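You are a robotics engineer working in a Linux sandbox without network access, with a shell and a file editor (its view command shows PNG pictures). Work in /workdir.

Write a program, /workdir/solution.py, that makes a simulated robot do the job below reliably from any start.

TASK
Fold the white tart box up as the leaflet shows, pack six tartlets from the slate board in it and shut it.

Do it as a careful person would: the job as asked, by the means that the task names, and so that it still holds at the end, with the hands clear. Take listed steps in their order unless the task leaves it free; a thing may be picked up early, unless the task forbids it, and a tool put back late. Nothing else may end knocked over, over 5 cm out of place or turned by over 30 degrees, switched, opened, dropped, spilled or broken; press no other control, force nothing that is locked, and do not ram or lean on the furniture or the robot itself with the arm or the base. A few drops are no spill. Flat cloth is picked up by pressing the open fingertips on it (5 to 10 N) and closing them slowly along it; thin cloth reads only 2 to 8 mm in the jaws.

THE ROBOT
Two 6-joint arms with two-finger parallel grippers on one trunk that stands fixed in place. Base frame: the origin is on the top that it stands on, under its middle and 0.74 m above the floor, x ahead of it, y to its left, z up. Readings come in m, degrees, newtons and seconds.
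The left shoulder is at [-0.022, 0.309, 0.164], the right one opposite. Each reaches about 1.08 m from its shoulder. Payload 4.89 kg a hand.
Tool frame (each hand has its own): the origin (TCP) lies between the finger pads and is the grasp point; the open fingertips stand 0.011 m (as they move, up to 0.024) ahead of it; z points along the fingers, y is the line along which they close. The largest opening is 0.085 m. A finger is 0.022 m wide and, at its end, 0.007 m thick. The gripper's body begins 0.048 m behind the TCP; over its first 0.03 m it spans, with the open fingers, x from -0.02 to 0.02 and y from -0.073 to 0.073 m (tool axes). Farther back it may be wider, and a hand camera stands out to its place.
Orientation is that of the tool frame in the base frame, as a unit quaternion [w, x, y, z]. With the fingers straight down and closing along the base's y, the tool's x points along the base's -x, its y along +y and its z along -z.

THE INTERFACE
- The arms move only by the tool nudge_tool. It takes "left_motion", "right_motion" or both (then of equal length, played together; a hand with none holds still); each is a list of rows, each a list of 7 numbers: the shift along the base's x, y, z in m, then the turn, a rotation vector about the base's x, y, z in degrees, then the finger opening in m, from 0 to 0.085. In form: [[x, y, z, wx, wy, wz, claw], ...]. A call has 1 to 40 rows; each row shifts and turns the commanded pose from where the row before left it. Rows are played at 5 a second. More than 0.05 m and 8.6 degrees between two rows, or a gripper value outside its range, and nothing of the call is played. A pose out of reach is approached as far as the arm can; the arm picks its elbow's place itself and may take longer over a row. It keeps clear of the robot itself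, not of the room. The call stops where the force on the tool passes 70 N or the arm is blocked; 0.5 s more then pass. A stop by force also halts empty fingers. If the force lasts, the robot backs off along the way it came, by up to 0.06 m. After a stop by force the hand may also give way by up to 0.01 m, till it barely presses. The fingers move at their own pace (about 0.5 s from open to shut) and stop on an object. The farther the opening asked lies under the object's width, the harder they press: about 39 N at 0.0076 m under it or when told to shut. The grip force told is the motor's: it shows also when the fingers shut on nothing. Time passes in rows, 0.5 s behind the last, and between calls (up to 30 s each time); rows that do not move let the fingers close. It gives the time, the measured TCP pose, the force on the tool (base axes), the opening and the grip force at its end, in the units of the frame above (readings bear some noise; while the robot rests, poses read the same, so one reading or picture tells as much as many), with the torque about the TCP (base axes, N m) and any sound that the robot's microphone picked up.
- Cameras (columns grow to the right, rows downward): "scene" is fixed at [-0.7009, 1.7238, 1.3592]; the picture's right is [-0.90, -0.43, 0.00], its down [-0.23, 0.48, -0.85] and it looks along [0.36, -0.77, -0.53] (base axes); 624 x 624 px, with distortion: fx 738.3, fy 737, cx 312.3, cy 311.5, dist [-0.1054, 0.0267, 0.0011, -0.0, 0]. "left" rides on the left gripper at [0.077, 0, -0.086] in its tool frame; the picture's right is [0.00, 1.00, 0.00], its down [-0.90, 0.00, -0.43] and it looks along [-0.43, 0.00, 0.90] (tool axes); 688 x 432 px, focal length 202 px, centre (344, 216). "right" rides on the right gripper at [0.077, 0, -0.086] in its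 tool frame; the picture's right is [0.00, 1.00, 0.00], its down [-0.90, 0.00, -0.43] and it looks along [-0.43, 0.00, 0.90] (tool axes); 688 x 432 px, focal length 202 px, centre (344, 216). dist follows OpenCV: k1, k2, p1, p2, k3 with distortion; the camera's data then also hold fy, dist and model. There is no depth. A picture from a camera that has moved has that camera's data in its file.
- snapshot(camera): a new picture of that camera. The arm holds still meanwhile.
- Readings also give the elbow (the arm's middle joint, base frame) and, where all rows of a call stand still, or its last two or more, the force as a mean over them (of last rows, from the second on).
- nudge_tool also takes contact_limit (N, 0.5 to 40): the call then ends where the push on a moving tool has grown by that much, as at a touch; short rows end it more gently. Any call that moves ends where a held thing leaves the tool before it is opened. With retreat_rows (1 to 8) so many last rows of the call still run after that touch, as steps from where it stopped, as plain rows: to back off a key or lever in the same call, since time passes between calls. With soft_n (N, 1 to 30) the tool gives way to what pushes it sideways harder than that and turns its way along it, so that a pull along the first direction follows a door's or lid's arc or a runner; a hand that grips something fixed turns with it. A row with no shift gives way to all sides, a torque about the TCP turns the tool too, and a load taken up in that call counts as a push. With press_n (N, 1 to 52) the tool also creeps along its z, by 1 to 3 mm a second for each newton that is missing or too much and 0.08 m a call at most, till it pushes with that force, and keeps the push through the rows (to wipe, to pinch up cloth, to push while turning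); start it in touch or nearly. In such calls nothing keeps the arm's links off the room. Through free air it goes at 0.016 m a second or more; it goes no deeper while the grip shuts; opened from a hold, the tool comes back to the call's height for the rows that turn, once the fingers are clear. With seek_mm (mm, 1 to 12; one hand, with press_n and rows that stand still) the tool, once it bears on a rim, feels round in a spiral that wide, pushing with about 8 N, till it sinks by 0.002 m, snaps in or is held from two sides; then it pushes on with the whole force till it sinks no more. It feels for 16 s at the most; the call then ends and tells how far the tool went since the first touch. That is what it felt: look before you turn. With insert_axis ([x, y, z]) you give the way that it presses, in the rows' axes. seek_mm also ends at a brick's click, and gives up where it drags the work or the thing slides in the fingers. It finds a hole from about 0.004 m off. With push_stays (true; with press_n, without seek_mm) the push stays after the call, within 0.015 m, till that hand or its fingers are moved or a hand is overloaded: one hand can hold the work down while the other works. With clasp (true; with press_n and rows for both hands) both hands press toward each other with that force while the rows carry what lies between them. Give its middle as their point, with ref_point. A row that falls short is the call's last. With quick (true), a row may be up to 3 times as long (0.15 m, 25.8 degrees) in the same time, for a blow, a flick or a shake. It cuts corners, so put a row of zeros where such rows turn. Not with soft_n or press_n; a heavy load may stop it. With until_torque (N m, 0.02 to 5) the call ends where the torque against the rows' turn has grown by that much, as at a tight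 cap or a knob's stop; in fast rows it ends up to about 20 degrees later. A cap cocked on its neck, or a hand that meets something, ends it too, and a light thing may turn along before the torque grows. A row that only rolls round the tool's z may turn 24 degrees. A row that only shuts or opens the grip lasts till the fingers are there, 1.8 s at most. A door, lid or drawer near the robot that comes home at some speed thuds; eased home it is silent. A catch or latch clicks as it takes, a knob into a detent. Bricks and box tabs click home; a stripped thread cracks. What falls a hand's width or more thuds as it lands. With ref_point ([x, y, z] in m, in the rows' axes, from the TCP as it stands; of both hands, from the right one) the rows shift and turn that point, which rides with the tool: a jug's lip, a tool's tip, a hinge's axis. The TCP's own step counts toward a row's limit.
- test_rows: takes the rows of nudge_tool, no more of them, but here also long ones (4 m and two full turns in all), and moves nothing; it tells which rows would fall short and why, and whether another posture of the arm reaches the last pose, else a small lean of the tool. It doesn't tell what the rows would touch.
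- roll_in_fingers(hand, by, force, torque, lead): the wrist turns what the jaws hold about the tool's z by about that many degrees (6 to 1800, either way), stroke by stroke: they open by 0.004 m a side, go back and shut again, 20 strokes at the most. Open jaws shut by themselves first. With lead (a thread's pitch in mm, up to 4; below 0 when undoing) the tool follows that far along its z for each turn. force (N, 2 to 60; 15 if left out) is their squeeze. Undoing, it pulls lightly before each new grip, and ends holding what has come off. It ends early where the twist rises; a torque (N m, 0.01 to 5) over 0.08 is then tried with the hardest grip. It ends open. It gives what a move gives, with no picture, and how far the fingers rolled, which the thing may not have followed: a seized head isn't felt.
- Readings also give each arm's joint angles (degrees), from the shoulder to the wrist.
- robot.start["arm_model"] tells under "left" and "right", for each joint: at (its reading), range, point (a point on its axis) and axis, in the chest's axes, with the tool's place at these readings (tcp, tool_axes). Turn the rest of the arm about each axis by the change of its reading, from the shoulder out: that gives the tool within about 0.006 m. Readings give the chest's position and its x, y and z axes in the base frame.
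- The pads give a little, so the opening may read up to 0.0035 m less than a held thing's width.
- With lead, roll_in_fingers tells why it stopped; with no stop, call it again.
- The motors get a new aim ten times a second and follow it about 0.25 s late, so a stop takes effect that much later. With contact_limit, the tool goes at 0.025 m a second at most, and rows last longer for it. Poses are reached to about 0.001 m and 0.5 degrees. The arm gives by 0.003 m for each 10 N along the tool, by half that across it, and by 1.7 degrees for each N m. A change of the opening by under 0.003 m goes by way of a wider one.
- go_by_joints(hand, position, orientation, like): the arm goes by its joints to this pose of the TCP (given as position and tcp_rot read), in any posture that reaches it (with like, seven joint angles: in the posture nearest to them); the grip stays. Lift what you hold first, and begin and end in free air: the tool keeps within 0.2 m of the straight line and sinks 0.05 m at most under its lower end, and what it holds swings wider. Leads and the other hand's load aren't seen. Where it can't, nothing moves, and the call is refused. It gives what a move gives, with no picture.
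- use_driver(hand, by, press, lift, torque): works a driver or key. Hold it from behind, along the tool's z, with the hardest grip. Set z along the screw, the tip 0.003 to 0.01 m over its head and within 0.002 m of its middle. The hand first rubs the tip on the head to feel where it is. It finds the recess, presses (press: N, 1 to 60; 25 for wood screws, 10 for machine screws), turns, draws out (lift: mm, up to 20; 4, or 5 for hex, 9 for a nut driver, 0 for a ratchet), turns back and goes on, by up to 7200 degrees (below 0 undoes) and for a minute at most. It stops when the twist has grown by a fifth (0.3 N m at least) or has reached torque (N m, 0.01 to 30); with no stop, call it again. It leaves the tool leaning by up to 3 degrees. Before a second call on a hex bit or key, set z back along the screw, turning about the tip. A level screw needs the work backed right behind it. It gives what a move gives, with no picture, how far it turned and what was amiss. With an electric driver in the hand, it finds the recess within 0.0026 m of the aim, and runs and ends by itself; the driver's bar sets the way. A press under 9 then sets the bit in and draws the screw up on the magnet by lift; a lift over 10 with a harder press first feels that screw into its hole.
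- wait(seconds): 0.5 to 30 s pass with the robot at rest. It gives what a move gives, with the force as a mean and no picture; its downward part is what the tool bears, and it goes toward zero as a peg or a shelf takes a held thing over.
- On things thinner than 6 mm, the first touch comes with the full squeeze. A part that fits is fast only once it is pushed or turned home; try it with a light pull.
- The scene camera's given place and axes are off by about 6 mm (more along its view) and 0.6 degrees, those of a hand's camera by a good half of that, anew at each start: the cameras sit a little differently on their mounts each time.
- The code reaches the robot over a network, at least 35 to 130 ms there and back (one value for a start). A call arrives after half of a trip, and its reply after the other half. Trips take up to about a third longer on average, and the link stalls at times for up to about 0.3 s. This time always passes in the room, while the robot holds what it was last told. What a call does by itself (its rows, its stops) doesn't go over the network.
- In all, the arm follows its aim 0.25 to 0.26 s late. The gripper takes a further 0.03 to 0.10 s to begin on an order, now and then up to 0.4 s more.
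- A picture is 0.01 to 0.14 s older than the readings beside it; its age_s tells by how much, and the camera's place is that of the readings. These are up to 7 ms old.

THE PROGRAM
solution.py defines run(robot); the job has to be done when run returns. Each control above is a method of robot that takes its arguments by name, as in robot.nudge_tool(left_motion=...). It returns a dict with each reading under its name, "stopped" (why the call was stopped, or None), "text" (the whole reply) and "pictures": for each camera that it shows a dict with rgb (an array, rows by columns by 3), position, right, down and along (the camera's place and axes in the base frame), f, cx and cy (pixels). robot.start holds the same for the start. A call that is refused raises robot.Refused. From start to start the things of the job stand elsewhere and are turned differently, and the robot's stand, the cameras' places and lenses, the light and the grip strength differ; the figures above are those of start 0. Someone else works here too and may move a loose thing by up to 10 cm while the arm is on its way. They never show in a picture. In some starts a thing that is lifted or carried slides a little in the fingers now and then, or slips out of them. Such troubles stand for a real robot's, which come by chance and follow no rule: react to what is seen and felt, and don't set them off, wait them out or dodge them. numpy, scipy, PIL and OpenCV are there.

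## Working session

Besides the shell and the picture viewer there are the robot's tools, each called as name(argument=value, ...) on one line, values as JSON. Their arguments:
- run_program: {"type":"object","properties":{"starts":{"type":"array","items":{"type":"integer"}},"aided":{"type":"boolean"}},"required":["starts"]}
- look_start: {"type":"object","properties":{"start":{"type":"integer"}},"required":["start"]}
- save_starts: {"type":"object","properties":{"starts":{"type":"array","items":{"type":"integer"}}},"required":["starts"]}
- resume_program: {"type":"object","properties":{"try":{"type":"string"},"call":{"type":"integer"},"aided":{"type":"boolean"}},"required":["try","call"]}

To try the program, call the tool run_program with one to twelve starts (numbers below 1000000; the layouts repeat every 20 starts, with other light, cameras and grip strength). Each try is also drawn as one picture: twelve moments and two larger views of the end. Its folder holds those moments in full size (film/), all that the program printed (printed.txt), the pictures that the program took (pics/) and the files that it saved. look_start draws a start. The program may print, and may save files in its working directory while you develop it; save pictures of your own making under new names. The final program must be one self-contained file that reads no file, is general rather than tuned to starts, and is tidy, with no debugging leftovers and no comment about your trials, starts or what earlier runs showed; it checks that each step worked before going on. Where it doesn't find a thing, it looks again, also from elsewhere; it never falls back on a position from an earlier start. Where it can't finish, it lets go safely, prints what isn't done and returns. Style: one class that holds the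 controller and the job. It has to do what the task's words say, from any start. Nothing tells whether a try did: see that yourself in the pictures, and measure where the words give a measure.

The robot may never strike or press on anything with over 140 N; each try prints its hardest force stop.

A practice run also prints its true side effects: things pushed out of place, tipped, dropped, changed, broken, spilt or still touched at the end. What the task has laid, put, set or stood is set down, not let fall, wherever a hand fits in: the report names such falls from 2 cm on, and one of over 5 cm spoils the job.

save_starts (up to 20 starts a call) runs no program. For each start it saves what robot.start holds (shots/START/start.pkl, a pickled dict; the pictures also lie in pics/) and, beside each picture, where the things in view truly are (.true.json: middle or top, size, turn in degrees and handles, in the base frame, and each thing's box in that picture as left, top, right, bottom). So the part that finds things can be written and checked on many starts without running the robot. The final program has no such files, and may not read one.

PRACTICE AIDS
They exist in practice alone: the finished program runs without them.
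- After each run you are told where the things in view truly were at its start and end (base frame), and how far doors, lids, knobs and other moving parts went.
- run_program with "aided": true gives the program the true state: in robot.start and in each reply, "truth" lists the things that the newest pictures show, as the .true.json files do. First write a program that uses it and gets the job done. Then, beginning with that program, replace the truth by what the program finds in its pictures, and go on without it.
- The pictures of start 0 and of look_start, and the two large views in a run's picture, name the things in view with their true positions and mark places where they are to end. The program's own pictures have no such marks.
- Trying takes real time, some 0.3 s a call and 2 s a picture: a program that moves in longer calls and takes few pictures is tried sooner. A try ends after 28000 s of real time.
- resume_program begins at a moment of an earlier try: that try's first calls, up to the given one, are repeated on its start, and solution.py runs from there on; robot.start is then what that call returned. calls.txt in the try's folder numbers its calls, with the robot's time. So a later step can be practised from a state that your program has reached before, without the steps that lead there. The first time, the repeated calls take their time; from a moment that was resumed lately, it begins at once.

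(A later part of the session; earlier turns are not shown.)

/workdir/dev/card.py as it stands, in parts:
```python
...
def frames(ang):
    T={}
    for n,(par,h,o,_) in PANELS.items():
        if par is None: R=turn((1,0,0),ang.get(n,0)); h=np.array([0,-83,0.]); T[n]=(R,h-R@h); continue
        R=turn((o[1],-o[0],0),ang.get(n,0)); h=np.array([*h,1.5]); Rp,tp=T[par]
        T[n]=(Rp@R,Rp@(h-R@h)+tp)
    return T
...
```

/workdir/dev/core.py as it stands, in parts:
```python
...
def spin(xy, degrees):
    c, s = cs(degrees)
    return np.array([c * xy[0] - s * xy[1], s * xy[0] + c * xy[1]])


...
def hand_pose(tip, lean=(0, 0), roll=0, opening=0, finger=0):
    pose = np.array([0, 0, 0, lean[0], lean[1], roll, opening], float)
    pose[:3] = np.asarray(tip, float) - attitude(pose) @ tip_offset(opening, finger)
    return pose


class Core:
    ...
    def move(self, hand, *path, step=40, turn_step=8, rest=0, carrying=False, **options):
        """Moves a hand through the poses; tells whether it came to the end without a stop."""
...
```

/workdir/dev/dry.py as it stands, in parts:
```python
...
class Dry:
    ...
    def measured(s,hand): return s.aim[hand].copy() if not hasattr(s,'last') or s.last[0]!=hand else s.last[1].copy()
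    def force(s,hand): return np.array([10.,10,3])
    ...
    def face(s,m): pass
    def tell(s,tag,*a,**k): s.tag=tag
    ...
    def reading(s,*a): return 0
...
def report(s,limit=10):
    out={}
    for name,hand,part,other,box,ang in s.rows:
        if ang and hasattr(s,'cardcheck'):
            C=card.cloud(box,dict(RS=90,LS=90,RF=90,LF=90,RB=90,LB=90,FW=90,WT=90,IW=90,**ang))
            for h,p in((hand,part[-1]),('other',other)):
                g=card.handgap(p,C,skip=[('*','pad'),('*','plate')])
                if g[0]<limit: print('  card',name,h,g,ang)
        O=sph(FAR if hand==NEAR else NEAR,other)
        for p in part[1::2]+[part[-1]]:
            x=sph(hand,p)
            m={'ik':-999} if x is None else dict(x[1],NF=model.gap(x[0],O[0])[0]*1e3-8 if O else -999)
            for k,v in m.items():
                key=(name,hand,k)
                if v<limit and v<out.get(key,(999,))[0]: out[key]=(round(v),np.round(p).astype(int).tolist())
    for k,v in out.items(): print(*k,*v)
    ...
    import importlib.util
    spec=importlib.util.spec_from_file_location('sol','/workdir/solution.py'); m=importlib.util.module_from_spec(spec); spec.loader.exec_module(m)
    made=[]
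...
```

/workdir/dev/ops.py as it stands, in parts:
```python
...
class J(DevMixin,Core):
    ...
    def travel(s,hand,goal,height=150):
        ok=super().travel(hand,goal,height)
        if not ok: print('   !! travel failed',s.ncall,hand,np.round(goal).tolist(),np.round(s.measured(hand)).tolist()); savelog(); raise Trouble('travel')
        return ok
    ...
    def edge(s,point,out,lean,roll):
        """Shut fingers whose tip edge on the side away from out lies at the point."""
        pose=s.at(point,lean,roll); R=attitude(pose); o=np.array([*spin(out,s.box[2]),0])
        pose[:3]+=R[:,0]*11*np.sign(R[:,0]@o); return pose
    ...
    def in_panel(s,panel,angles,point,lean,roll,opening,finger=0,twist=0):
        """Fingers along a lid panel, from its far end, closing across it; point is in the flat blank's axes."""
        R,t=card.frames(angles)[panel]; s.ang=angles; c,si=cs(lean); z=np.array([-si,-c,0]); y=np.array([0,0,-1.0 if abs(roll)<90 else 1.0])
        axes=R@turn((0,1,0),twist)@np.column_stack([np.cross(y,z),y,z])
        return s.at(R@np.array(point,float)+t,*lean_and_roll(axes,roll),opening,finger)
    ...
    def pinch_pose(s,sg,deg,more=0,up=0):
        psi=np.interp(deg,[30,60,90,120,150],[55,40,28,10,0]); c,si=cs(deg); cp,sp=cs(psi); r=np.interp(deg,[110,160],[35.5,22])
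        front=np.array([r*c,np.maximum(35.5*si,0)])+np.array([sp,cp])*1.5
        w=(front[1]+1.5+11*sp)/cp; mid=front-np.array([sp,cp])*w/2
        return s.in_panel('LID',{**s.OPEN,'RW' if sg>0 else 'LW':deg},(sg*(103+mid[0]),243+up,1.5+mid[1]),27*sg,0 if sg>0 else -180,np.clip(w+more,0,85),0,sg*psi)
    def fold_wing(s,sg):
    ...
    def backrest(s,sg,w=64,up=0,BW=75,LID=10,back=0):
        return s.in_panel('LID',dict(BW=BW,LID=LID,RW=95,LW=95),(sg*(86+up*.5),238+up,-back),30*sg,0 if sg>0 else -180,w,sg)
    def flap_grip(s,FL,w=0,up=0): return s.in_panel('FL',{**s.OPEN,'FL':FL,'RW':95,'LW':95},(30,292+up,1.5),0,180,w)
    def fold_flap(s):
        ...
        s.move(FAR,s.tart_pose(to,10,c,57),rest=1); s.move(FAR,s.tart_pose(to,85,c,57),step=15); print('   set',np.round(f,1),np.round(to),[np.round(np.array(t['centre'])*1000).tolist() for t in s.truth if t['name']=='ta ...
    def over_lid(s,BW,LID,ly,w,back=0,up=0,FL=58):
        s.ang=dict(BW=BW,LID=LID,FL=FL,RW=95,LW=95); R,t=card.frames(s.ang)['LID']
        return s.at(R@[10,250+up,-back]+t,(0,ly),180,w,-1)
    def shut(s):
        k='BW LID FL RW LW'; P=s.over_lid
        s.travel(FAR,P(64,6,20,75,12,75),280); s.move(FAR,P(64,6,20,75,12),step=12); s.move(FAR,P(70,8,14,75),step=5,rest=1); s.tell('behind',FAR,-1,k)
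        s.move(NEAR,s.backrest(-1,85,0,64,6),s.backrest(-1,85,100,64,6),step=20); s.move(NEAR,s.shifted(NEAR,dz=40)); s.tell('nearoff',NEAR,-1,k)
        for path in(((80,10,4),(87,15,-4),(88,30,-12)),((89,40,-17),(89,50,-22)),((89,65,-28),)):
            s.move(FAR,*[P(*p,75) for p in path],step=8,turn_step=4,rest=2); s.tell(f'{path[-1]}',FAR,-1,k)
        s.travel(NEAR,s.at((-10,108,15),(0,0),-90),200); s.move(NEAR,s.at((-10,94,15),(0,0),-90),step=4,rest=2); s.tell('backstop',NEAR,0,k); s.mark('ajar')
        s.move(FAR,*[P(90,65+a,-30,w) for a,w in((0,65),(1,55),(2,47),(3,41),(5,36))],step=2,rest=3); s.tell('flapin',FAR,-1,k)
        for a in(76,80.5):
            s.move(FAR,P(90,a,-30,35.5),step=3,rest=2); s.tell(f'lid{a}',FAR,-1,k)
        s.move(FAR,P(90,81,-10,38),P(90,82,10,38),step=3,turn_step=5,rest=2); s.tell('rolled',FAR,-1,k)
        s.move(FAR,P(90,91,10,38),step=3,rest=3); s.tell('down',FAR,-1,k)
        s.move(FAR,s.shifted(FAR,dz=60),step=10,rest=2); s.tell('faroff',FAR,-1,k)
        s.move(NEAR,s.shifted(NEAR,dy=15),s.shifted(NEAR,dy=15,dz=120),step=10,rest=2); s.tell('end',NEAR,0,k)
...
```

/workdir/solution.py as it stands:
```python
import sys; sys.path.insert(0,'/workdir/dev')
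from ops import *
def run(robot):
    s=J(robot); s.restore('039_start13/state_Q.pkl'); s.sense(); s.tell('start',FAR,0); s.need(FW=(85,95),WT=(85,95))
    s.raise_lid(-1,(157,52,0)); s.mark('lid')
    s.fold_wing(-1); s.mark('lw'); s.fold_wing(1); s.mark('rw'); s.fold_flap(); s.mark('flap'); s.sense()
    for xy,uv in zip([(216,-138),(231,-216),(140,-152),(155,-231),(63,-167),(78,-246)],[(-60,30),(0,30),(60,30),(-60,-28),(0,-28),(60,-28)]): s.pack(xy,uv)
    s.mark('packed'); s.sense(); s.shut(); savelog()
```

```bash
cd /workdir; python - <<'E'
t=open('dev/ops.py').read()
t=t.replace("r=np.interp(deg,[110,160],[35.5,22])","r=np.interp(deg,[110,150,175],[35.5,24,12])")
t=t.replace("243+up,1.5+mid[1]),27*sg,","243+up,1.5+mid[1]),np.interp(deg,[90,170],[27,35])*sg,")
a=t.index("    def flap_grip"); b=t.index("    def over_lid")
t=t[:a]+'''    def flap_pose(s,FL,r=26,gap=0):
        """Shut fingers whose front tip edge presses on the flap's outer face."""
        s.ang={**s.OPEN,'FL':FL,'RW':95,'LW':180}; R,t=card.frames(s.ang)['FL']; ly=np.interp(FL,[0,40,75],[14,0,-8])
        return s.edge(R@[25,280+r,-gap]+t,(0,1 if FL<80 else np.interp(FL,[80,100],[1,1])),(0,ly),90)
    def fold_flap(s):
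        k='BW LID FL RW LW'
        s.move(FAR,s.backrest(1,back=4),step=10,rest=2); s.move(FAR,s.backrest(1,up=90,back=4),step=20); s.tell('off',FAR,0,k)
        s.travel(FAR,s.flap_pose(0,22,12),270)
        for d in((0,15,30,45,60),(75,90,100,112)):
            s.move(FAR,*[s.flap_pose(a,np.interp(a,[45,112],[22,30])) for a in d],step=5,rest=2); s.tell(f'flap{d[-1]}',FAR,0,k)
        s.move(FAR,*[s.flap_pose(a,30) for a in(95,75,55)],s.flap_pose(50,45,25),step=8,rest=2); s.tell('free',FAR,0,k)
        s.move(NEAR,s.backrest(-1),step=10,rest=2); s.tell('backrest',NEAR,-1,k)
        s.move(NEAR,s.backrest(-1,BW=64,LID=6),step=6,rest=2); s.tell('leant',NEAR,-1,k)
    def tart_pose(s,xy,z,bearing,w,tilt):
        return hand_pose([*xy,z],tilt*np.array(cs(bearing)),bearing,w)
    def pick_plan(s,xy):
        def room(plan):
            b,tilt=plan; d=np.array(cs(b))*np.sin(np.radians(tilt))
            return min(np.linalg.norm(xy+266*d-[60,-420])-280,min(np.linalg.norm(xy+r*d) for r in(120,266))-100,0)*3-tilt-abs(b-30)*0.02
        return max([(b,t) for b in range(-40,181,10) for t in range(0,31,3)],key=room)
    def pack(s,xy,uv):
        xy=np.array(xy); b,tilt=s.pick_plan(xy)
        def P(xy,z,b,w): return s.tart_pose(xy,z+tilt/11,b,w,tilt)
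        s.travel(FAR,P(xy,50,b,66),130); s.move(FAR,P(xy,18,b,66),step=8,rest=1)
        s.move(FAR,P(xy,18,b,52),P(xy,18,b,44),rest=2); print('   grip',b,tilt,np.round(s.measured(FAR),1).tolist(),s.reading(FAR,'gripper_force'),np.round(s.force(FAR),1))
        to=s.box[:2]+spin(uv,s.box[2]); c=s.box[2]-45
        s.move(FAR,P(xy,85,b,44),P(to,85,c,44),P(to,15,c,44),step=20,rest=1,carrying=True); print('   over',np.round(s.measured(FAR),1).tolist(),s.reading(FAR,'gripper_force'),np.round(s.force(FAR),1))
        s.move(FAR,P(to,9,c,44),step=3,rest=2); f=s.force(FAR)
        s.move(FAR,P(to,9,c,57),rest=1); s.move(FAR,P(to,85,c,57),step=15); print('   set',np.round(f,1),np.round(to),[np.round(np.array(t['centre'])*1000).tolist() for t in s.truth if t['name']=='tartlet' and abs(t['centre'][1]*1000*s.mirror[1]-to[1])+abs(t['centre'][0]*1000-to[0])<30])
'''+t[b:]
t=t.replace("R@[10,250+up,-back]","R@[30,250+up,-back]").replace("P(64,6,20,75,12,75),280); s.move(FAR,P(64,6,20,75,12),step=12); s.move(FAR,P(70,8,14,75)","P(64,6,15,75,14,75),280); s.move(FAR,P(64,6,15,75,14),step=12); s.move(FAR,P(70,8,12,75)")
t=t.replace("s.in_panel('LID',dict(BW=BW,LID=LID,RW=95,LW=95)","s.in_panel('LID',dict(BW=BW,LID=LID,RW=95,LW=95,FL=58*(sg<0))").replace("s.at((-10,108,15),(0,0),-90),200); s.move(NEAR,s.at((-10,94,15),(0,0),-90)","s.at((-30,108,15),(0,0),-90),200); s.move(NEAR,s.at((-30,94,15),(0,0),-90)")
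open('dev/ops.py','w').write(t)
t=open('dev/dry.py').read()
t=t.replace("if g[0]<limit: print('  card',name,h,g,ang)","key=('card',name.split('/')[0],g[1],g[2])\n                if g[0]<min(limit,5) and g[0]<out.get(key,(999,))[0]: out[key]=(g[0],h,' '.join(f'{k}{v:.0f}' for k,v in ang.items()))")
t=t.replace("key=(name,hand,k)","key=(name.split('/')[0],hand,k)")
open('dev/dry.py','w').write(t)
t=open('solution.py').read()
t=t.replace("[(216,-138),(231,-216),(140,-152),(155,-231),(63,-167),(78,-246)],[(-60,30),(0,30),(60,30),(-60,-28),(0,-28),(60,-28)]","[(78,-246),(155,-231),(63,-167),(231,-216),(140,-152),(216,-138)],[(0,30),(-60,30),(60,30),(-60,-28),(0,-28),(60,-28)]")
open('solution.py','w').write(t)
E
python dev/dry.py 10
```

```text
:raise_lid far leaf -6 [206, -67, 35, 10, -28, 181, 0]
:raise_lid near mast 0 [27, 106, 182, -15, -11, -181, 10]
card lid:fold_wing FL knuckle 2.0 near BW75 LID10 LW135
card lid:fold_wing LID knuckle 4.3 near BW75 LID10 LW170
card lw:fold_wing FL knuckle 2.0 far BW75 LID10 RW135
card lw:fold_wing LID knuckle 4.3 far BW75 LID10 RW170
card rw:fold_flap LID knuckle 0.0 near BW75 LID10 RW95 LW95 FL58
card flap:pack LID knuckle 0.0 other BW64 LID6 RW95 LW95 FL58
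card flap:pack LW cam 1.8 far BW64 LID6 RW95 LW95 FL58
flap:pack far NF -19 [101, 78, 67, 11, -11, -45, 57]
flap:pack far mast -28 [89, 1, 130, 8, -5, -6, 60]
card flap:pack RW links -2.7 far BW64 LID6 RW95 LW95 FL58
flap:pack far leaf 9 [232, -215, 35, 2, 2, 50, 66]
card flap:pack WT knuckle 4.2 far BW64 LID6 RW95 LW95 FL58
card flap:pack FW knuckle 4.2 far BW64 LID6 RW95 LW95 FL58
card flap:pack IW knuckle 4.8 far BW64 LID6 RW95 LW95 FL58
card packed:shut LID knuckle 0.0 other BW64 LID6 FL58 RW95 LW95
card packed:shut FL knuckle -2.3 other BW64 LID6 RW95 LW95 FL58
107 calls
```

```bash
cd /workdir; ls; ls dev; wc -l dev/*.py solution.py; cat solution.py
```

```text
dev
pics
runs
shots
solution.py
start0
__pycache__
an.py
card.py
core.py
dry.py
dv.py
geo.py
lib.py
model.py
ops.py
space.py
   58 dev/an.py
   55 dev/card.py
  199 dev/core.py
   49 dev/dry.py
   59 dev/dv.py
   13 dev/geo.py
  133 dev/lib.py
   73 dev/model.py
  202 dev/ops.py
   36 dev/space.py
    8 solution.py
  885 total
import sys; sys.path.insert(0,'/workdir/dev')
from ops import *
def run(robot):
    s=J(robot); s.restore('039_start13/state_Q.pkl'); s.sense(); s.tell('start',FAR,0); s.need(FW=(85,95),WT=(85,95))
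    s.raise_lid(-1,(157,52,0)); s.mark('lid')
    s.fold_wing(-1); s.mark('lw'); s.fold_wing(1); s.mark('rw'); s.fold_flap(); s.mark('flap'); s.sense()
    for xy,uv in zip([(78,-246),(155,-231),(63,-167),(231,-216),(140,-152),(216,-138)],[(0,30),(-60,30),(60,30),(-60,-28),(0,-28),(60,-28)]): s.pack(xy,uv)
    s.mark('packed'); s.sense(); s.shut(); savelog()
```

```bash
cd /workdir; cat dev/core.py
```

```text
import re

import numpy as np
from scipy.spatial.transform import Rotation

NEAR, FAR = "near", "far"
UP = np.array([0.0, 0.0, 1.0])
DOWNWARD = np.diag([-1.0, 1.0, -1.0])
NEAR_FOOT = np.array([60.0, 420.0])
ELBOW_ROOM = 272


class Trouble(Exception):
    """A step did not work."""


def turn(axis, degrees):
    axis = np.asarray(axis, float)
    return Rotation.from_rotvec(axis / np.linalg.norm(axis) * np.radians(degrees)).as_matrix()


def cs(degrees):
    return np.cos(np.radians(degrees)), np.sin(np.radians(degrees))


def spin(xy, degrees):
    c, s = cs(degrees)
    return np.array([c * xy[0] - s * xy[1], s * xy[0] + c * xy[1]])


def attitude(pose):
    """Tool axes of a pose [x, y, z, lean x, lean y, roll, opening]."""
    lean = Rotation.from_rotvec(np.radians([-pose[4], pose[3], 0.0])).as_matrix()
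    return lean @ turn(UP, pose[5]) @ DOWNWARD


def tip_offset(opening, finger):
    depth = np.interp(opening, [0, 20, 40, 60, 85], [24, 24.2, 22.5, 19, 11])
    return np.array([0.0, finger * opening / 2, depth])


def lean_and_roll(axes, about):
    """Lean and roll of tool axes; of the rolls that fit, the one nearest to about."""
    tilt = np.degrees(np.arccos(np.clip(-axes[2, 2], -1, 1)))
    lean = -axes[:2, 2] * tilt / max(np.hypot(*axes[:2, 2]), 1e-9)
    across = attitude([0, 0, 0, *lean, 0]).T @ axes[:, 1]
    return lean, about + (np.degrees(np.arctan2(across[0], across[1])) - about + 180) % 360 - 180


def hand_pose(tip, lean=(0, 0), roll=0, opening=0, finger=0):
    pose = np.array([0, 0, 0, lean[0], lean[1], roll, opening], float)
    pose[:3] = np.asarray(tip, float) - attitude(pose) @ tip_offset(opening, finger)
    return pose


class Core:
    def __init__(self, robot, mirrored=False):
        self.robot = robot
        self.reply = robot.start
        self.box = np.zeros(3)
        self.face(mirrored)

    def face(self, mirrored):
        self.mirror = np.array([1.0, -1.0 if mirrored else 1.0, 1.0])
        self.side = {NEAR: "right", FAR: "left"} if mirrored else {NEAR: "left", FAR: "right"}
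        self.aim = {}
        for hand in (NEAR, FAR):
            self.aim[hand] = self.measured(hand)

    def reading(self, hand, name):
        return self.reply[self.side[hand] + "_" + name]

    def measured(self, hand):
        w, x, y, z = self.reading(hand, "tcp_rot")
        axes = Rotation.from_quat([x, y, z, w]).as_matrix() * np.outer(self.mirror, self.mirror)
        joints = self.reading(hand, "joint angles")
        lean, roll = lean_and_roll(axes, (joints[6] - joints[0]) * (1 if hand == NEAR else -1))
        return np.array([*(1000 * self.mirror * self.reading(hand, "position")), *lean, roll,
                         np.clip(1000 * self.reading(hand, "grip_width"), 0, 85)])

    def force(self, hand):
        """Force on a hand in the box's axes."""
        key = self.side[hand] + "_mean force"
        force = self.mirror * (self.reply[key] if key in self.reply else self.reading(hand, "ft_force"))
        return np.array([*spin(force, -self.box[2]), force[2]])

    def at(self, tip, lean=(0, 0), roll=0, opening=0, finger=0):
        """Hand pose for a fingertip place, lean and roll given in the box's frame."""
        yaw = self.box[2]
        return hand_pose([*(self.box[:2] + spin(tip, yaw)), tip[2]], spin(lean, yaw), roll + yaw, opening, finger)

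    def tip(self, hand, finger=0):
        pose = self.measured(hand)
        point = pose[:3] + attitude(pose) @ tip_offset(pose[6], finger)
        return np.array([*spin(point[:2] - self.box[:2], -self.box[2]), point[2]])

    def row(self, a, b):
        twist = Rotation.from_matrix(attitude(b) @ attitude(a).T).as_rotvec(degrees=True)
        twist *= self.mirror * self.mirror[1]
        return [*map(float, (b - a)[:3] * self.mirror / 1000), *map(float, twist), float(np.clip(b[6], 0, 85) / 1000)]

    @staticmethod
    def steps(path, step, turn_step):
        poses = [path[0]]
        for goal in path[1:]:
            change = goal - poses[-1]
            swing = np.hypot(*change[3:5]) + abs(change[5])
            count = int(np.ceil(max(np.linalg.norm(change[:3]) / step, swing / turn_step, 1e-6)))
            poses += list(np.linspace(poses[-1], goal, count + 1)[1:])
        return poses

    def move(self, hand, *path, step=40, turn_step=8, rest=0, carrying=False, **options):
        """Moves a hand through the poses; tells whether it came to the end without a stop."""
        poses = self.steps([self.aim[hand], *path], step, turn_step)
        poses += [poses[-1]] * rest
        while len(poses) > 1:
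            part = poses[:41]
            self.send(hand, part, [self.row(a, b) for a, b in zip(part, part[1:])], options)
            self.aim[hand] = part[-1]
            stop = self.reply["stopped"]
            if stop or "press_n" in options:
                self.aim[hand] = np.append(self.measured(hand)[:6], part[-1][6])
            if stop and (carrying or "left the tool" not in stop):
                return False
            if stop:
                done = int(re.search(r"row (\d+)", stop).group(1))
                poses = self.steps([self.aim[hand], *poses[min(done + 1, len(poses) - 1):]], step, turn_step)
            else:
                poses = poses[40:]
        return True

    def move_both(self, paths, step=40, turn_step=8):
        """Moves both hands together through as many poses each."""
        poses = {NEAR: [self.aim[NEAR]], FAR: [self.aim[FAR]]}
        for goals in zip(paths[NEAR], paths[FAR]):
            count = max(len(self.steps([poses[hand][-1], goal], step, turn_step)) for hand, goal in zip(poses, goals))
            for hand, goal in zip(poses, goals):
                poses[hand] += list(np.linspace(poses[hand][-1], goal, count)[1:])
        rows = {hand: [self.row(a, b) for a, b in zip(part, part[1:])] for hand, part in poses.items()}
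        self.send(NEAR, poses[NEAR], rows[NEAR], {self.side[FAR] + "_motion": rows[FAR]})
        for hand, part in poses.items():
            self.aim[hand] = np.append(self.measured(hand)[:6], part[-1][6]) if self.reply["stopped"] else part[-1]
        return not self.reply["stopped"]

    def send(self, hand, part, rows, options):
        self.reply = self.robot.nudge_tool(**{self.side[hand] + "_motion": rows}, **options)

    def shifted(self, hand, dx=0, dy=0, dz=0, opening=None):
        pose = self.aim[hand] + [dx, dy, dz, 0, 0, 0, 0]
        if opening is not None:
            pose[6] = opening
        return pose

    def miss(self, hand):
        return np.linalg.norm((self.measured(hand) - self.aim[hand])[:3])

    def settle(self, hand):
        """Brings a hand that is in free air exactly to its aim."""
        goal = self.aim[hand]
        for _ in range(3):
            if self.miss(hand) > 1.5:
                self.move(hand, rest=3)
            if self.miss(hand) <= 1.5:
                return True
            self.aim[hand] = np.append(self.measured(hand)[:6], goal[6])
            self.move(hand, goal, step=10, rest=1)
        return self.miss(hand) <= 3

    def way_round(self, start, goal):
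        """Poses that keep the near hand at a distance from its own shoulder."""
        ends = [pose[:2] - NEAR_FOOT for pose in (start, goal)]
        bearings = [np.arctan2(x, -y) for x, y in ends]
        radii = [max(np.linalg.norm(end), ELBOW_ROOM) for end in ends]
        count = int(abs(bearings[1] - bearings[0]) / 0.2)
        poses = []
        for share in np.linspace(0, 1, count + 2)[1:-1] if count > 1 else []:
            pose = start + share * (goal - start)
            bearing, radius = np.interp(share, [0, 1], bearings), np.interp(share, [0, 1], radii)
            pose[:2] = NEAR_FOOT + radius * np.array([np.sin(bearing), -np.cos(bearing)])
            pose[3:5] = start[3:5] * max(0, 1 - 3 * share) + goal[3:5] * max(0, 3 * share - 2)
            poses.append(pose)
        return poses

    def travel(self, hand, goal, height=150):
        """Up, across and down to a pose."""
        start, over = self.aim[hand].copy(), goal.copy()
        start[2] = max(start[2], height)
        over[2] = max(over[2], height)
        between = self.way_round(start, over) if hand == NEAR else []
        return (self.move(hand, start, *between, over) and self.settle(hand)
                and self.move(hand, goal, step=25, rest=1) and self.settle(hand))

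    def press(self, hand, newtons, **options):
        return self.move(hand, rest=4, press_n=newtons, insert_axis=[0, 0, -1], **options)

    def hold(self, hand, uv, lean, roll, newtons=30):
        self.travel(hand, self.at((*uv, 12), lean, roll))
        self.move(hand, self.at((*uv, -3), lean, roll), step=2, contact_limit=3)
        self.press(hand, newtons, push_stays=True)
```

```bash
cd /workdir; cat dev/ops.py
```

```text
from dv import *
import card
def arc(out,hinge,along,r,deg,under=0):
    c,s=cs(deg); out=np.array(out,float); e=np.array([-out[1],out[0]])
    return np.array([*((hinge+r*c+under*s)*out+np.abs(e)*along),1.5+r*s-under*c])
class J(DevMixin,Core):
    WG=(45,10,180)
    def travel(s,hand,goal,height=150):
        ok=super().travel(hand,goal,height)
        if not ok: print('   !! travel failed',s.ncall,hand,np.round(goal).tolist(),np.round(s.measured(hand)).tolist()); savelog(); raise Trouble('travel')
        return ok
    def drag_to(s,goal,uv=(30,-30),lean=(5,-8)):
        for k in range(8):
            s.sense(); e=np.array(goal)-s.box[:2]
            if np.linalg.norm(e)<6: break
            d=e/0.8; d*=min(1,70/np.linalg.norm(d))
            roll=(np.degrees(np.arctan2(d[1],d[0]))-10)%180+10-s.box[2]
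            s.travel(FAR,s.at((*uv,12),lean,roll),90); s.move(FAR,s.at((*uv,-3),lean,roll),step=2,contact_limit=3); s.press(FAR,10)
            s.move(FAR,s.shifted(FAR,*d),step=4,press_n=10,insert_axis=[0,0,-1]); s.move(FAR,s.shifted(FAR,dz=20)); s.tell(f'drag {np.round(d)}',keys='x')
    def edge(s,point,out,lean,roll):
        """Shut fingers whose tip edge on the side away from out lies at the point."""
        pose=s.at(point,lean,roll); R=attitude(pose); o=np.array([*spin(out,s.box[2]),0])
        pose[:3]+=R[:,0]*11*np.sign(R[:,0]@o); return pose
    def catch_edge(s,hand,P,R,out,k,want=10):
        s.travel(hand,P(R+7,0,2,10),120)
        dz=-2.5
        for i in range(4):
            s.move(hand,P(R+7,0,2,dz),step=3,rest=2); f=s.force(hand)[2]
            if 1<f<6: break
            dz+=(f-3)/3.5 if f>1 else -1
        r=R-3
        for i in range(6):
            s.move(hand,P(r,0,2,dz),step=1.5,rest=2); f=s.force(hand)[:2]@out
            if abs(f-want)<2.5: break
            r-=np.clip((want-f)/2.5,-2,3)
        s.tell(f'edge dz{dz:.1f} r{r:.1f}',hand,0,k); return r+f/2.3-R,dz
    def fold_side(s,sg,top=140):
        out=np.array((sg,0)); v=10 if sg>0 else -22; roll=0 if sg>0 else -180; k='RS RF RB' if sg>0 else 'LS LF LB'
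        off=0
        def P(r,deg,lam,dz=0,under=0): return s.edge(arc(out,106.5+off,v,r,deg,under)+[0,0,dz],out,(sg*lam,0),roll)
        off,dz=s.catch_edge(NEAR,P,45.2,out,k); r=37.8
        s.move(NEAR,P(r,0,2,dz),step=2)
        s.move(NEAR,*[P(r,d,min(15,2+d*0.6),dz) for d in(8,14,20,26,32,38,44)],step=2,rest=2); s.tell(f'pass1 off{off:.1f}',NEAR,0,k)
        s.move(NEAR,P(46,20,10,-2),P(50,0,8,3),step=4); s.tell('back',NEAR,0,k)
        s.move(NEAR,P(38,0,10,3),step=3,rest=2); s.tell('under',NEAR,0,k); off-=2
        s.move(NEAR,*[P(rr,d,12) for rr,d in((39,10),(38,20),(37,30),(36,40))],step=2.5,rest=2); s.tell('40',NEAR,0,k)
        s.move(NEAR,*[P(rr,d,10) for rr,d in((36,50),(35,60),(34,70),(33,85))],*[P(33,d,6,0,1.5) for d in(105,120,132)],P(33,top,4,0,0),step=3,rest=6); s.tell('top',NEAR,0,k)
        s.move(NEAR,*[P(36,d,8,0,1.5) for d in(130,110,90,75)],P(45,70,8,30),step=6); s.tell('free',NEAR,0,k)
    def slide(s,hand,goal,tip,lean,roll):
        s.travel(hand,s.at(tip,lean,roll,34),110); s.move(hand,s.shifted(hand,opening=0),rest=2); s.tell('gripped',hand,0,'RS')
        path=[]
        for g in np.atleast_2d(goal):
            for b in np.linspace(s.box,g,4)[1:]:
                s.box=b; path.append(s.at(tip,lean,roll,0))
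        s.move(hand,*path,step=8,turn_step=2,rest=2); s.tell('slid',hand,0,'RS')
        s.move(hand,s.at(tip,lean,roll,30),rest=1); s.move(hand,s.at(np.add(tip,(0,0,50)),lean,roll,30),step=15); s.tell('letgo',hand,0,'RS')
    def ear_pose(s,sg,end,deg,leans,roll,z=14,back_off=False):
        lean=[np.interp(deg,[0,30,60,90,150],np.array(leans)[:,i]) for i in(0,1)]
        R=attitude([0,0,0,*lean,roll]); finger=-sg*np.sign(R[0,1]); rise=(44-z)/-R[2,2]
        corners=np.array([R@[x,finger*y,-h] for x in(-11,11) for y,h in((0,0),(7,0),(12,8),(12,rise),(0,rise))])
        c,si=cs(deg); along=np.array([-sg*si,end*c]); back=np.array([sg*c,end*si]); r=np.interp(deg,[90,150],[30,36])
        depth=corners[:,:2]@back; wgt=np.exp(-(depth-depth.min())/2); touch=wgt@corners[:,:2]/wgt.sum()
        tip=np.array([106.5*sg,78.2*end])+along*(r-touch@along)+back*(1.5-depth.min())
        outside=112 if back_off else np.interp(deg,[115,150],[126,109.5])
        opening=max(outside-sg*tip[0],0)*np.clip((deg-35)/35,0,1)
        return s.at((*tip,z),lean,roll,opening,finger)
    def fold_ear(s,hand,sg,end,leans,roll,z=14,top=165):
        k=('R' if sg>0 else 'L'); k=f"{k}S {k}{'F' if end<0 else 'B'}"
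        def P(deg,dz=0,b=False): return s.ear_pose(sg,end,deg,leans,roll,z,b)+[0,0,dz,0,0,0,0]
        s.travel(hand,P(-36,45),110); s.move(hand,P(-36),step=10)
        s.move(hand,*[P(d) for d in range(-20,91,10)],step=6,rest=2); s.tell('ear90',hand,0,k)
        s.move(hand,*[P(d) for d in np.linspace(100,top,7)],step=4,rest=6); s.tell('eartop',hand,0,k)
        s.move(hand,*[P(d,0,True) for d in(150,135,120,110,100,90,80)],P(74,0,True),P(74,55,True),step=8); s.tell('earfree',hand,0,k)
    def park_near(s): s.travel(NEAR,np.array([30,190,380,0,0,-90,0.]),200)
    def lift(s,hand,dz=60): s.move(hand,s.shifted(hand,dz=dz),step=15); s.settle(hand)
    def stand_back(s,roll=None):
        s.lift(FAR,70); s.travel(FAR,np.array([170,-20,150,0,-20,s.aim[FAR][5] if roll is None else roll,0.]))
    def raise_front(s,u=0):
        out=np.array((0,-1)); off=0; k='FW WT IW RS LS RF LF'
        def P(r,deg,lam,dz=0,under=0): return s.edge(arc(out,81.5+off,u,r,deg,under)+[0,0,dz],out,(0,-lam),90)
        off,dz=s.catch_edge(FAR,P,93.5,out,k,12); r=85.3
        s.move(FAR,P(r,0,2,dz),step=1.5,rest=1)
        s.move(FAR,*[P(rr,d,lam,dz) for rr,d,lam in((r,3,5),(r,6,9),(r-.5,9,13),(r-1,12,16),(83,15,18),(81,18,20),(78,22,20),(75,26,20))],step=1.5,rest=2); s.tell(f'pass1 off{off:.1f}',FAR,0,k)
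        s.move(FAR,P(84,16,20),P(96,8,18),P(99,0,14,5),step=4); s.tell('back',FAR,0,k); off=(off-2)/2-1
        s.move(FAR,P(84,0,14,5),step=3,rest=2); s.tell('under',FAR,0,k)
        for path in(((81,7),(78.5,15)),((76.5,30),),((75,45),(75,60)),((76,75),(77,95))):
            s.move(FAR,*[P(rr,d,26) for rr,d in path],step=3,rest=2); s.tell(f'{path[-1]}',FAR,0,k)
    def roll_front(s,u=0):
        k='FW WT IW RS LS RF LF'
        def T(v,z,lam=0,outer=None): return s.at((u,v,z),(0,-lam),180,0 if outer is None else (v-outer)/cs(lam)[0],-1)
        def go(*path,step=3): s.move(FAR,*[T(*p) for p in path],step=step,rest=2); s.tell(f'{path[-1]}',FAR,-1,k)
        go((-98,75,18),step=5); go((-80,79,18),(-68,76,15),(-65,65,10),(-67,53,3),(-73,47,0),(-72,36,0))
        go((-64,47,0),(-58,53,0),step=5); go((-56,52,-5,-99)); go((-54,49,12,-97),(-52,44,12,-85)); go((-50,30,6,-83),(-46,16,0,-83),(-46,5,0,-83))
        go((-60,5,0,-83),(-68,5,0,-83),step=2); go((-74,5,0,-82),(-79,5,0,-79),step=2)
    def lock_roll(s,u=0):
        k='FW WT IW RS LS RF LF'
        s.move(FAR,s.at((u,-79,6),(0,0),180,22),rest=1); s.tell('opened',FAR,0,k)
        s.move(FAR,s.at((u,-78,60),(0,0),180,20),s.at((u,-76,58),(0,0),180,0),step=10,rest=1); s.tell('above',FAR,0,k); s.need(FW=(85,95))
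        for z in(42,36):
            s.move(FAR,s.at((u,-76,z),(0,0),180,0),step=3,rest=2); s.tell(f'press{z}',FAR,0,k)
        s.move(FAR,s.at((u,-76,60),(0,0),180,0),step=8,rest=1); s.tell('pressed',FAR,0,k); s.need(FW=(85,95))
    def wall_grip(s,tilt=0,w=0,up=0):
        R=turn((1,0,0),tilt); pivot=np.array([s.WG[0],-83,0])
        return s.at(R@[0,4.8,14+up]+pivot,*lean_and_roll(R@attitude([0,0,0,s.WG[1],0,s.WG[2]]),s.WG[2]),w)
    def in_panel(s,panel,angles,point,lean,roll,opening,finger=0,twist=0):
        """Fingers along a lid panel, from its far end, closing across it; point is in the flat blank's axes."""
        R,t=card.frames(angles)[panel]; s.ang=angles; c,si=cs(lean); z=np.array([-si,-c,0]); y=np.array([0,0,-1.0 if abs(roll)<90 else 1.0])
        axes=R@turn((0,1,0),twist)@np.column_stack([np.cross(y,z),y,z])
        return s.at(R@np.array(point,float)+t,*lean_and_roll(axes,roll),opening,finger)
    def carry(s,hand,goals):
        path=[]
        for g in goals:
            for s.box in np.linspace(s.box,g,3)[1:]: path.append(s.wall_grip())
        s.move(hand,*path,step=10,turn_step=2,rest=2); s.tell('slid',hand,0,'RS')
    def side_grip(s,sg,tilt,BW,LID,psi,w,v=215,out=0):
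        k='RW' if sg>0 else 'LW'
        return s.in_panel(k,dict(base=tilt,BW=BW,LID=LID),(sg*(np.interp(psi,[15,60],[124,113])+out),v,1.5),sg*psi,0 if sg>0 else -180,w)
    def raise_lid(s,sg,station):
        hand,other=(FAR,NEAR) if sg>0 else (NEAR,FAR)
        k='BW LID FL '+('RW' if sg>0 else 'LW'); first=(28,-17,-10,90)
        s.move(other,*[s.wall_grip(a) for a in(7,14,21,28)],turn_step=4,rest=2); s.tell('tilted',other,0,k)
        goal=s.side_grip(sg,*first,60,out=60); top=np.array([20 if sg<0 else 380,140,300,0,0,goal[5],60])
        s.travel(hand,top,top[2]); s.move(hand,goal+[0,0,110,0,0,0,0],goal,rest=1); s.settle(hand); s.tell('beside',hand,0,k)
        s.move(hand,s.side_grip(sg,*first,60),step=12,rest=1); s.move(hand,s.side_grip(sg,*first,10),rest=1); s.tell('slot',hand,0,k)
        path=((21,-4,-3,90),(14,8,4,88),(7,18,8,85),(0,28,10,80),(0,45,10,70))
        s.move_both({hand:[s.side_grip(sg,*p,10) for p in path],other:[s.wall_grip(p[0]) for p in path]},step=10,turn_step=5); s.tell('level',hand,0,k); s.need(BW=(30,60))
        paths={hand:[],other:[]}
        for s.box,p in zip(np.linspace(s.box,station,5)[1:],((56,10,58,10,222),(67,10,45,10,229),(78,10,30,10,235),(91,10,15,10,241))):
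            paths[hand].append(s.side_grip(sg,0,*p)); paths[other].append(s.wall_grip())
        s.move_both(paths,step=10,turn_step=5); s.tell('up',hand,0,k); s.need(BW=(70,100))
        s.move(hand,s.wing_grip(sg,0,10),s.wing_grip(sg,0),step=8,rest=2); s.tell('held',hand,0,k)
        s.move(other,s.wall_grip(0,30),rest=1); s.move(other,s.wall_grip(0,30,70),step=15); s.tell('letgo',other,0,k)
        s.travel(other,s.wing_grip(-sg,0,50,60),250); s.move(other,s.wing_grip(-sg,0,50),step=12,rest=1); s.move(other,s.wing_grip(-sg,0),rest=2); s.tell('other',other,0,'BW LID LW RW')
    OPEN=dict(BW=75,LID=10)
    def wing_grip(s,sg,deg,w=0,up=0):
        k='RW' if sg>0 else 'LW'
        return s.in_panel(k,{**s.OPEN,k:deg},(124*sg,241+up,1.5),15*sg,0 if sg>0 else -180,w)
    def pinch_pose(s,sg,deg,more=0,up=0):
        psi=np.interp(deg,[30,60,90,120,150],[55,40,28,10,0]); c,si=cs(deg); cp,sp=cs(psi); r=np.interp(deg,[110,150,175],[35.5,24,12])
        front=np.array([r*c,np.maximum(35.5*si,0)])+np.array([sp,cp])*1.5
        w=(front[1]+1.5+11*sp)/cp; mid=front-np.array([sp,cp])*w/2
        return s.in_panel('LID',{**s.OPEN,'RW' if sg>0 else 'LW':deg},(sg*(103+mid[0]),243+up,1.5+mid[1]),np.interp(deg,[90,170],[27,35])*sg,0 if sg>0 else -180,np.clip(w+more,0,85),0,sg*psi)
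    def fold_wing(s,sg):
        hand=FAR if sg>0 else NEAR; k='BW LID FL '+('RW' if sg>0 else 'LW')
        s.move(hand,*[s.wing_grip(sg,a) for a in range(8,81,8)],rest=2); s.tell('wing',hand,0,k); s.need(**{k[-2:]:(60,100)})
        s.move(hand,*[s.wing_grip(sg,a) for a in(68,56,44)],s.wing_grip(sg,44,20),s.wing_grip(sg,44,20,up=85),step=20); s.tell('free',hand,0,k)
        s.move(hand,s.pinch_pose(sg,42,26,85),step=20,rest=1); s.move(hand,s.pinch_pose(sg,42,26),step=12,rest=1); s.tell('astride',hand,0,k)
        for d in((42,60,75,90),(105,120,135),(150,160,170)):
            s.move(hand,*[s.pinch_pose(sg,a) for a in d],step=4,turn_step=4,rest=2); s.tell(f'pinch{d[-1]}',hand,0,k)
        s.move(hand,s.pinch_pose(sg,180,-10),rest=3); s.tell('flat',hand,0,k); s.need(**{k[-2:]:(150,190)})
    def backrest(s,sg,w=64,up=0,BW=75,LID=10,back=0):
        return s.in_panel('LID',dict(BW=BW,LID=LID,RW=95,LW=95,FL=58*(sg<0)),(sg*(86+up*.5),238+up,-back),30*sg,0 if sg>0 else -180,w,sg)
    def flap_pose(s,FL,r=26,gap=0):
        """Shut fingers whose front tip edge presses on the flap's outer face."""
        s.ang={**s.OPEN,'FL':FL,'RW':95,'LW':180}; R,t=card.frames(s.ang)['FL']; ly=np.interp(FL,[0,40,75],[14,0,-8])
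        return s.edge(R@[25,280+r,-gap]+t,(0,1 if FL<80 else np.interp(FL,[80,100],[1,1])),(0,ly),90)
    def fold_flap(s):
        k='BW LID FL RW LW'
        s.move(FAR,s.backrest(1,back=4),step=10,rest=2); s.move(FAR,s.backrest(1,up=90,back=4),step=20); s.tell('off',FAR,0,k)
        s.travel(FAR,s.flap_pose(0,22,12),270)
        for d in((0,15,30,45,60),(75,90,100,112)):
            s.move(FAR,*[s.flap_pose(a,np.interp(a,[45,112],[22,30])) for a in d],step=5,rest=2); s.tell(f'flap{d[-1]}',FAR,0,k)
        s.move(FAR,*[s.flap_pose(a,30) for a in(95,75,55)],s.flap_pose(50,45,25),step=8,rest=2); s.tell('free',FAR,0,k)
        s.move(NEAR,s.backrest(-1),step=10,rest=2); s.tell('backrest',NEAR,-1,k)
        s.move(NEAR,s.backrest(-1,BW=64,LID=6),step=6,rest=2); s.tell('leant',NEAR,-1,k)
    def tart_pose(s,xy,z,bearing,w,tilt):
        return hand_pose([*xy,z],tilt*np.array(cs(bearing)),bearing,w)
    def pick_plan(s,xy):
        def room(plan):
            b,tilt=plan; d=np.array(cs(b))*np.sin(np.radians(tilt))
            return min(np.linalg.norm(xy+266*d-[60,-420])-280,min(np.linalg.norm(xy+r*d) for r in(120,266))-100,0)*3-tilt-abs(b-30)*0.02
        return max([(b,t) for b in range(-40,181,10) for t in range(0,31,3)],key=room)
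    def pack(s,xy,uv):
        xy=np.array(xy); b,tilt=s.pick_plan(xy)
        def P(xy,z,b,w): return s.tart_pose(xy,z+tilt/11,b,w,tilt)
        s.travel(FAR,P(xy,50,b,66),130); s.move(FAR,P(xy,18,b,66),step=8,rest=1)
        s.move(FAR,P(xy,18,b,52),P(xy,18,b,44),rest=2); print('   grip',b,tilt,np.round(s.measured(FAR),1).tolist(),s.reading(FAR,'gripper_force'),np.round(s.force(FAR),1))
        to=s.box[:2]+spin(uv,s.box[2]); c=s.box[2]-45
        s.move(FAR,P(xy,85,b,44),P(to,85,c,44),P(to,15,c,44),step=20,rest=1,carrying=True); print('   over',np.round(s.measured(FAR),1).tolist(),s.reading(FAR,'gripper_force'),np.round(s.force(FAR),1))
        s.move(FAR,P(to,9,c,44),step=3,rest=2); f=s.force(FAR)
        s.move(FAR,P(to,9,c,57),rest=1); s.move(FAR,P(to,85,c,57),step=15); print('   set',np.round(f,1),np.round(to),[np.round(np.array(t['centre'])*1000).tolist() for t in s.truth if t['name']=='tartlet' and abs(t['centre'][1]*1000*s.mirror[1]-to[1])+abs(t['centre'][0]*1000-to[0])<30])
    def over_lid(s,BW,LID,ly,w,back=0,up=0,FL=58):
        s.ang=dict(BW=BW,LID=LID,FL=FL,RW=95,LW=95); R,t=card.frames(s.ang)['LID']
        return s.at(R@[30,250+up,-back]+t,(0,ly),180,w,-1)
    def shut(s):
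        k='BW LID FL RW LW'; P=s.over_lid
        s.travel(FAR,P(64,6,15,75,14,75),280); s.move(FAR,P(64,6,15,75,14),step=12); s.move(FAR,P(70,8,12,75),step=5,rest=1); s.tell('behind',FAR,-1,k)
        s.move(NEAR,s.backrest(-1,85,0,64,6),s.backrest(-1,85,100,64,6),step=20); s.move(NEAR,s.shifted(NEAR,dz=40)); s.tell('nearoff',NEAR,-1,k)
        for path in(((80,10,4),(87,15,-4),(88,30,-12)),((89,40,-17),(89,50,-22)),((89,65,-28),)):
            s.move(FAR,*[P(*p,75) for p in path],step=8,turn_step=4,rest=2); s.tell(f'{path[-1]}',FAR,-1,k)
        s.travel(NEAR,s.at((-30,108,15),(0,0),-90),200); s.move(NEAR,s.at((-30,94,15),(0,0),-90),step=4,rest=2); s.tell('backstop',NEAR,0,k); s.mark('ajar')
        s.move(FAR,*[P(90,65+a,-30,w) for a,w in((0,65),(1,55),(2,47),(3,41),(5,36))],step=2,rest=3); s.tell('flapin',FAR,-1,k)
        for a in(76,80.5):
            s.move(FAR,P(90,a,-30,35.5),step=3,rest=2); s.tell(f'lid{a}',FAR,-1,k)
        s.move(FAR,P(90,81,-10,38),P(90,82,10,38),step=3,turn_step=5,rest=2); s.tell('rolled',FAR,-1,k)
        s.move(FAR,P(90,91,10,38),step=3,rest=3); s.tell('down',FAR,-1,k)
        s.move(FAR,s.shifted(FAR,dz=60),step=10,rest=2); s.tell('faroff',FAR,-1,k)
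        s.move(NEAR,s.shifted(NEAR,dy=15),s.shifted(NEAR,dy=15,dz=120),step=10,rest=2); s.tell('end',NEAR,0,k)
LBL=((-12,-22),(-20,-14),(-24,-4),(-22,-5),(-12,-15))
RBL=((6,-20),(14,-10),(14,-2),(10,-8),(8,-12))
LFL=((-6,0),(-8,-2),(-6,-4),(-6,-4),(-6,-2))
RFL=((10,-12),(10,-12),(8,-12),(5,-12),(5,-12))
```

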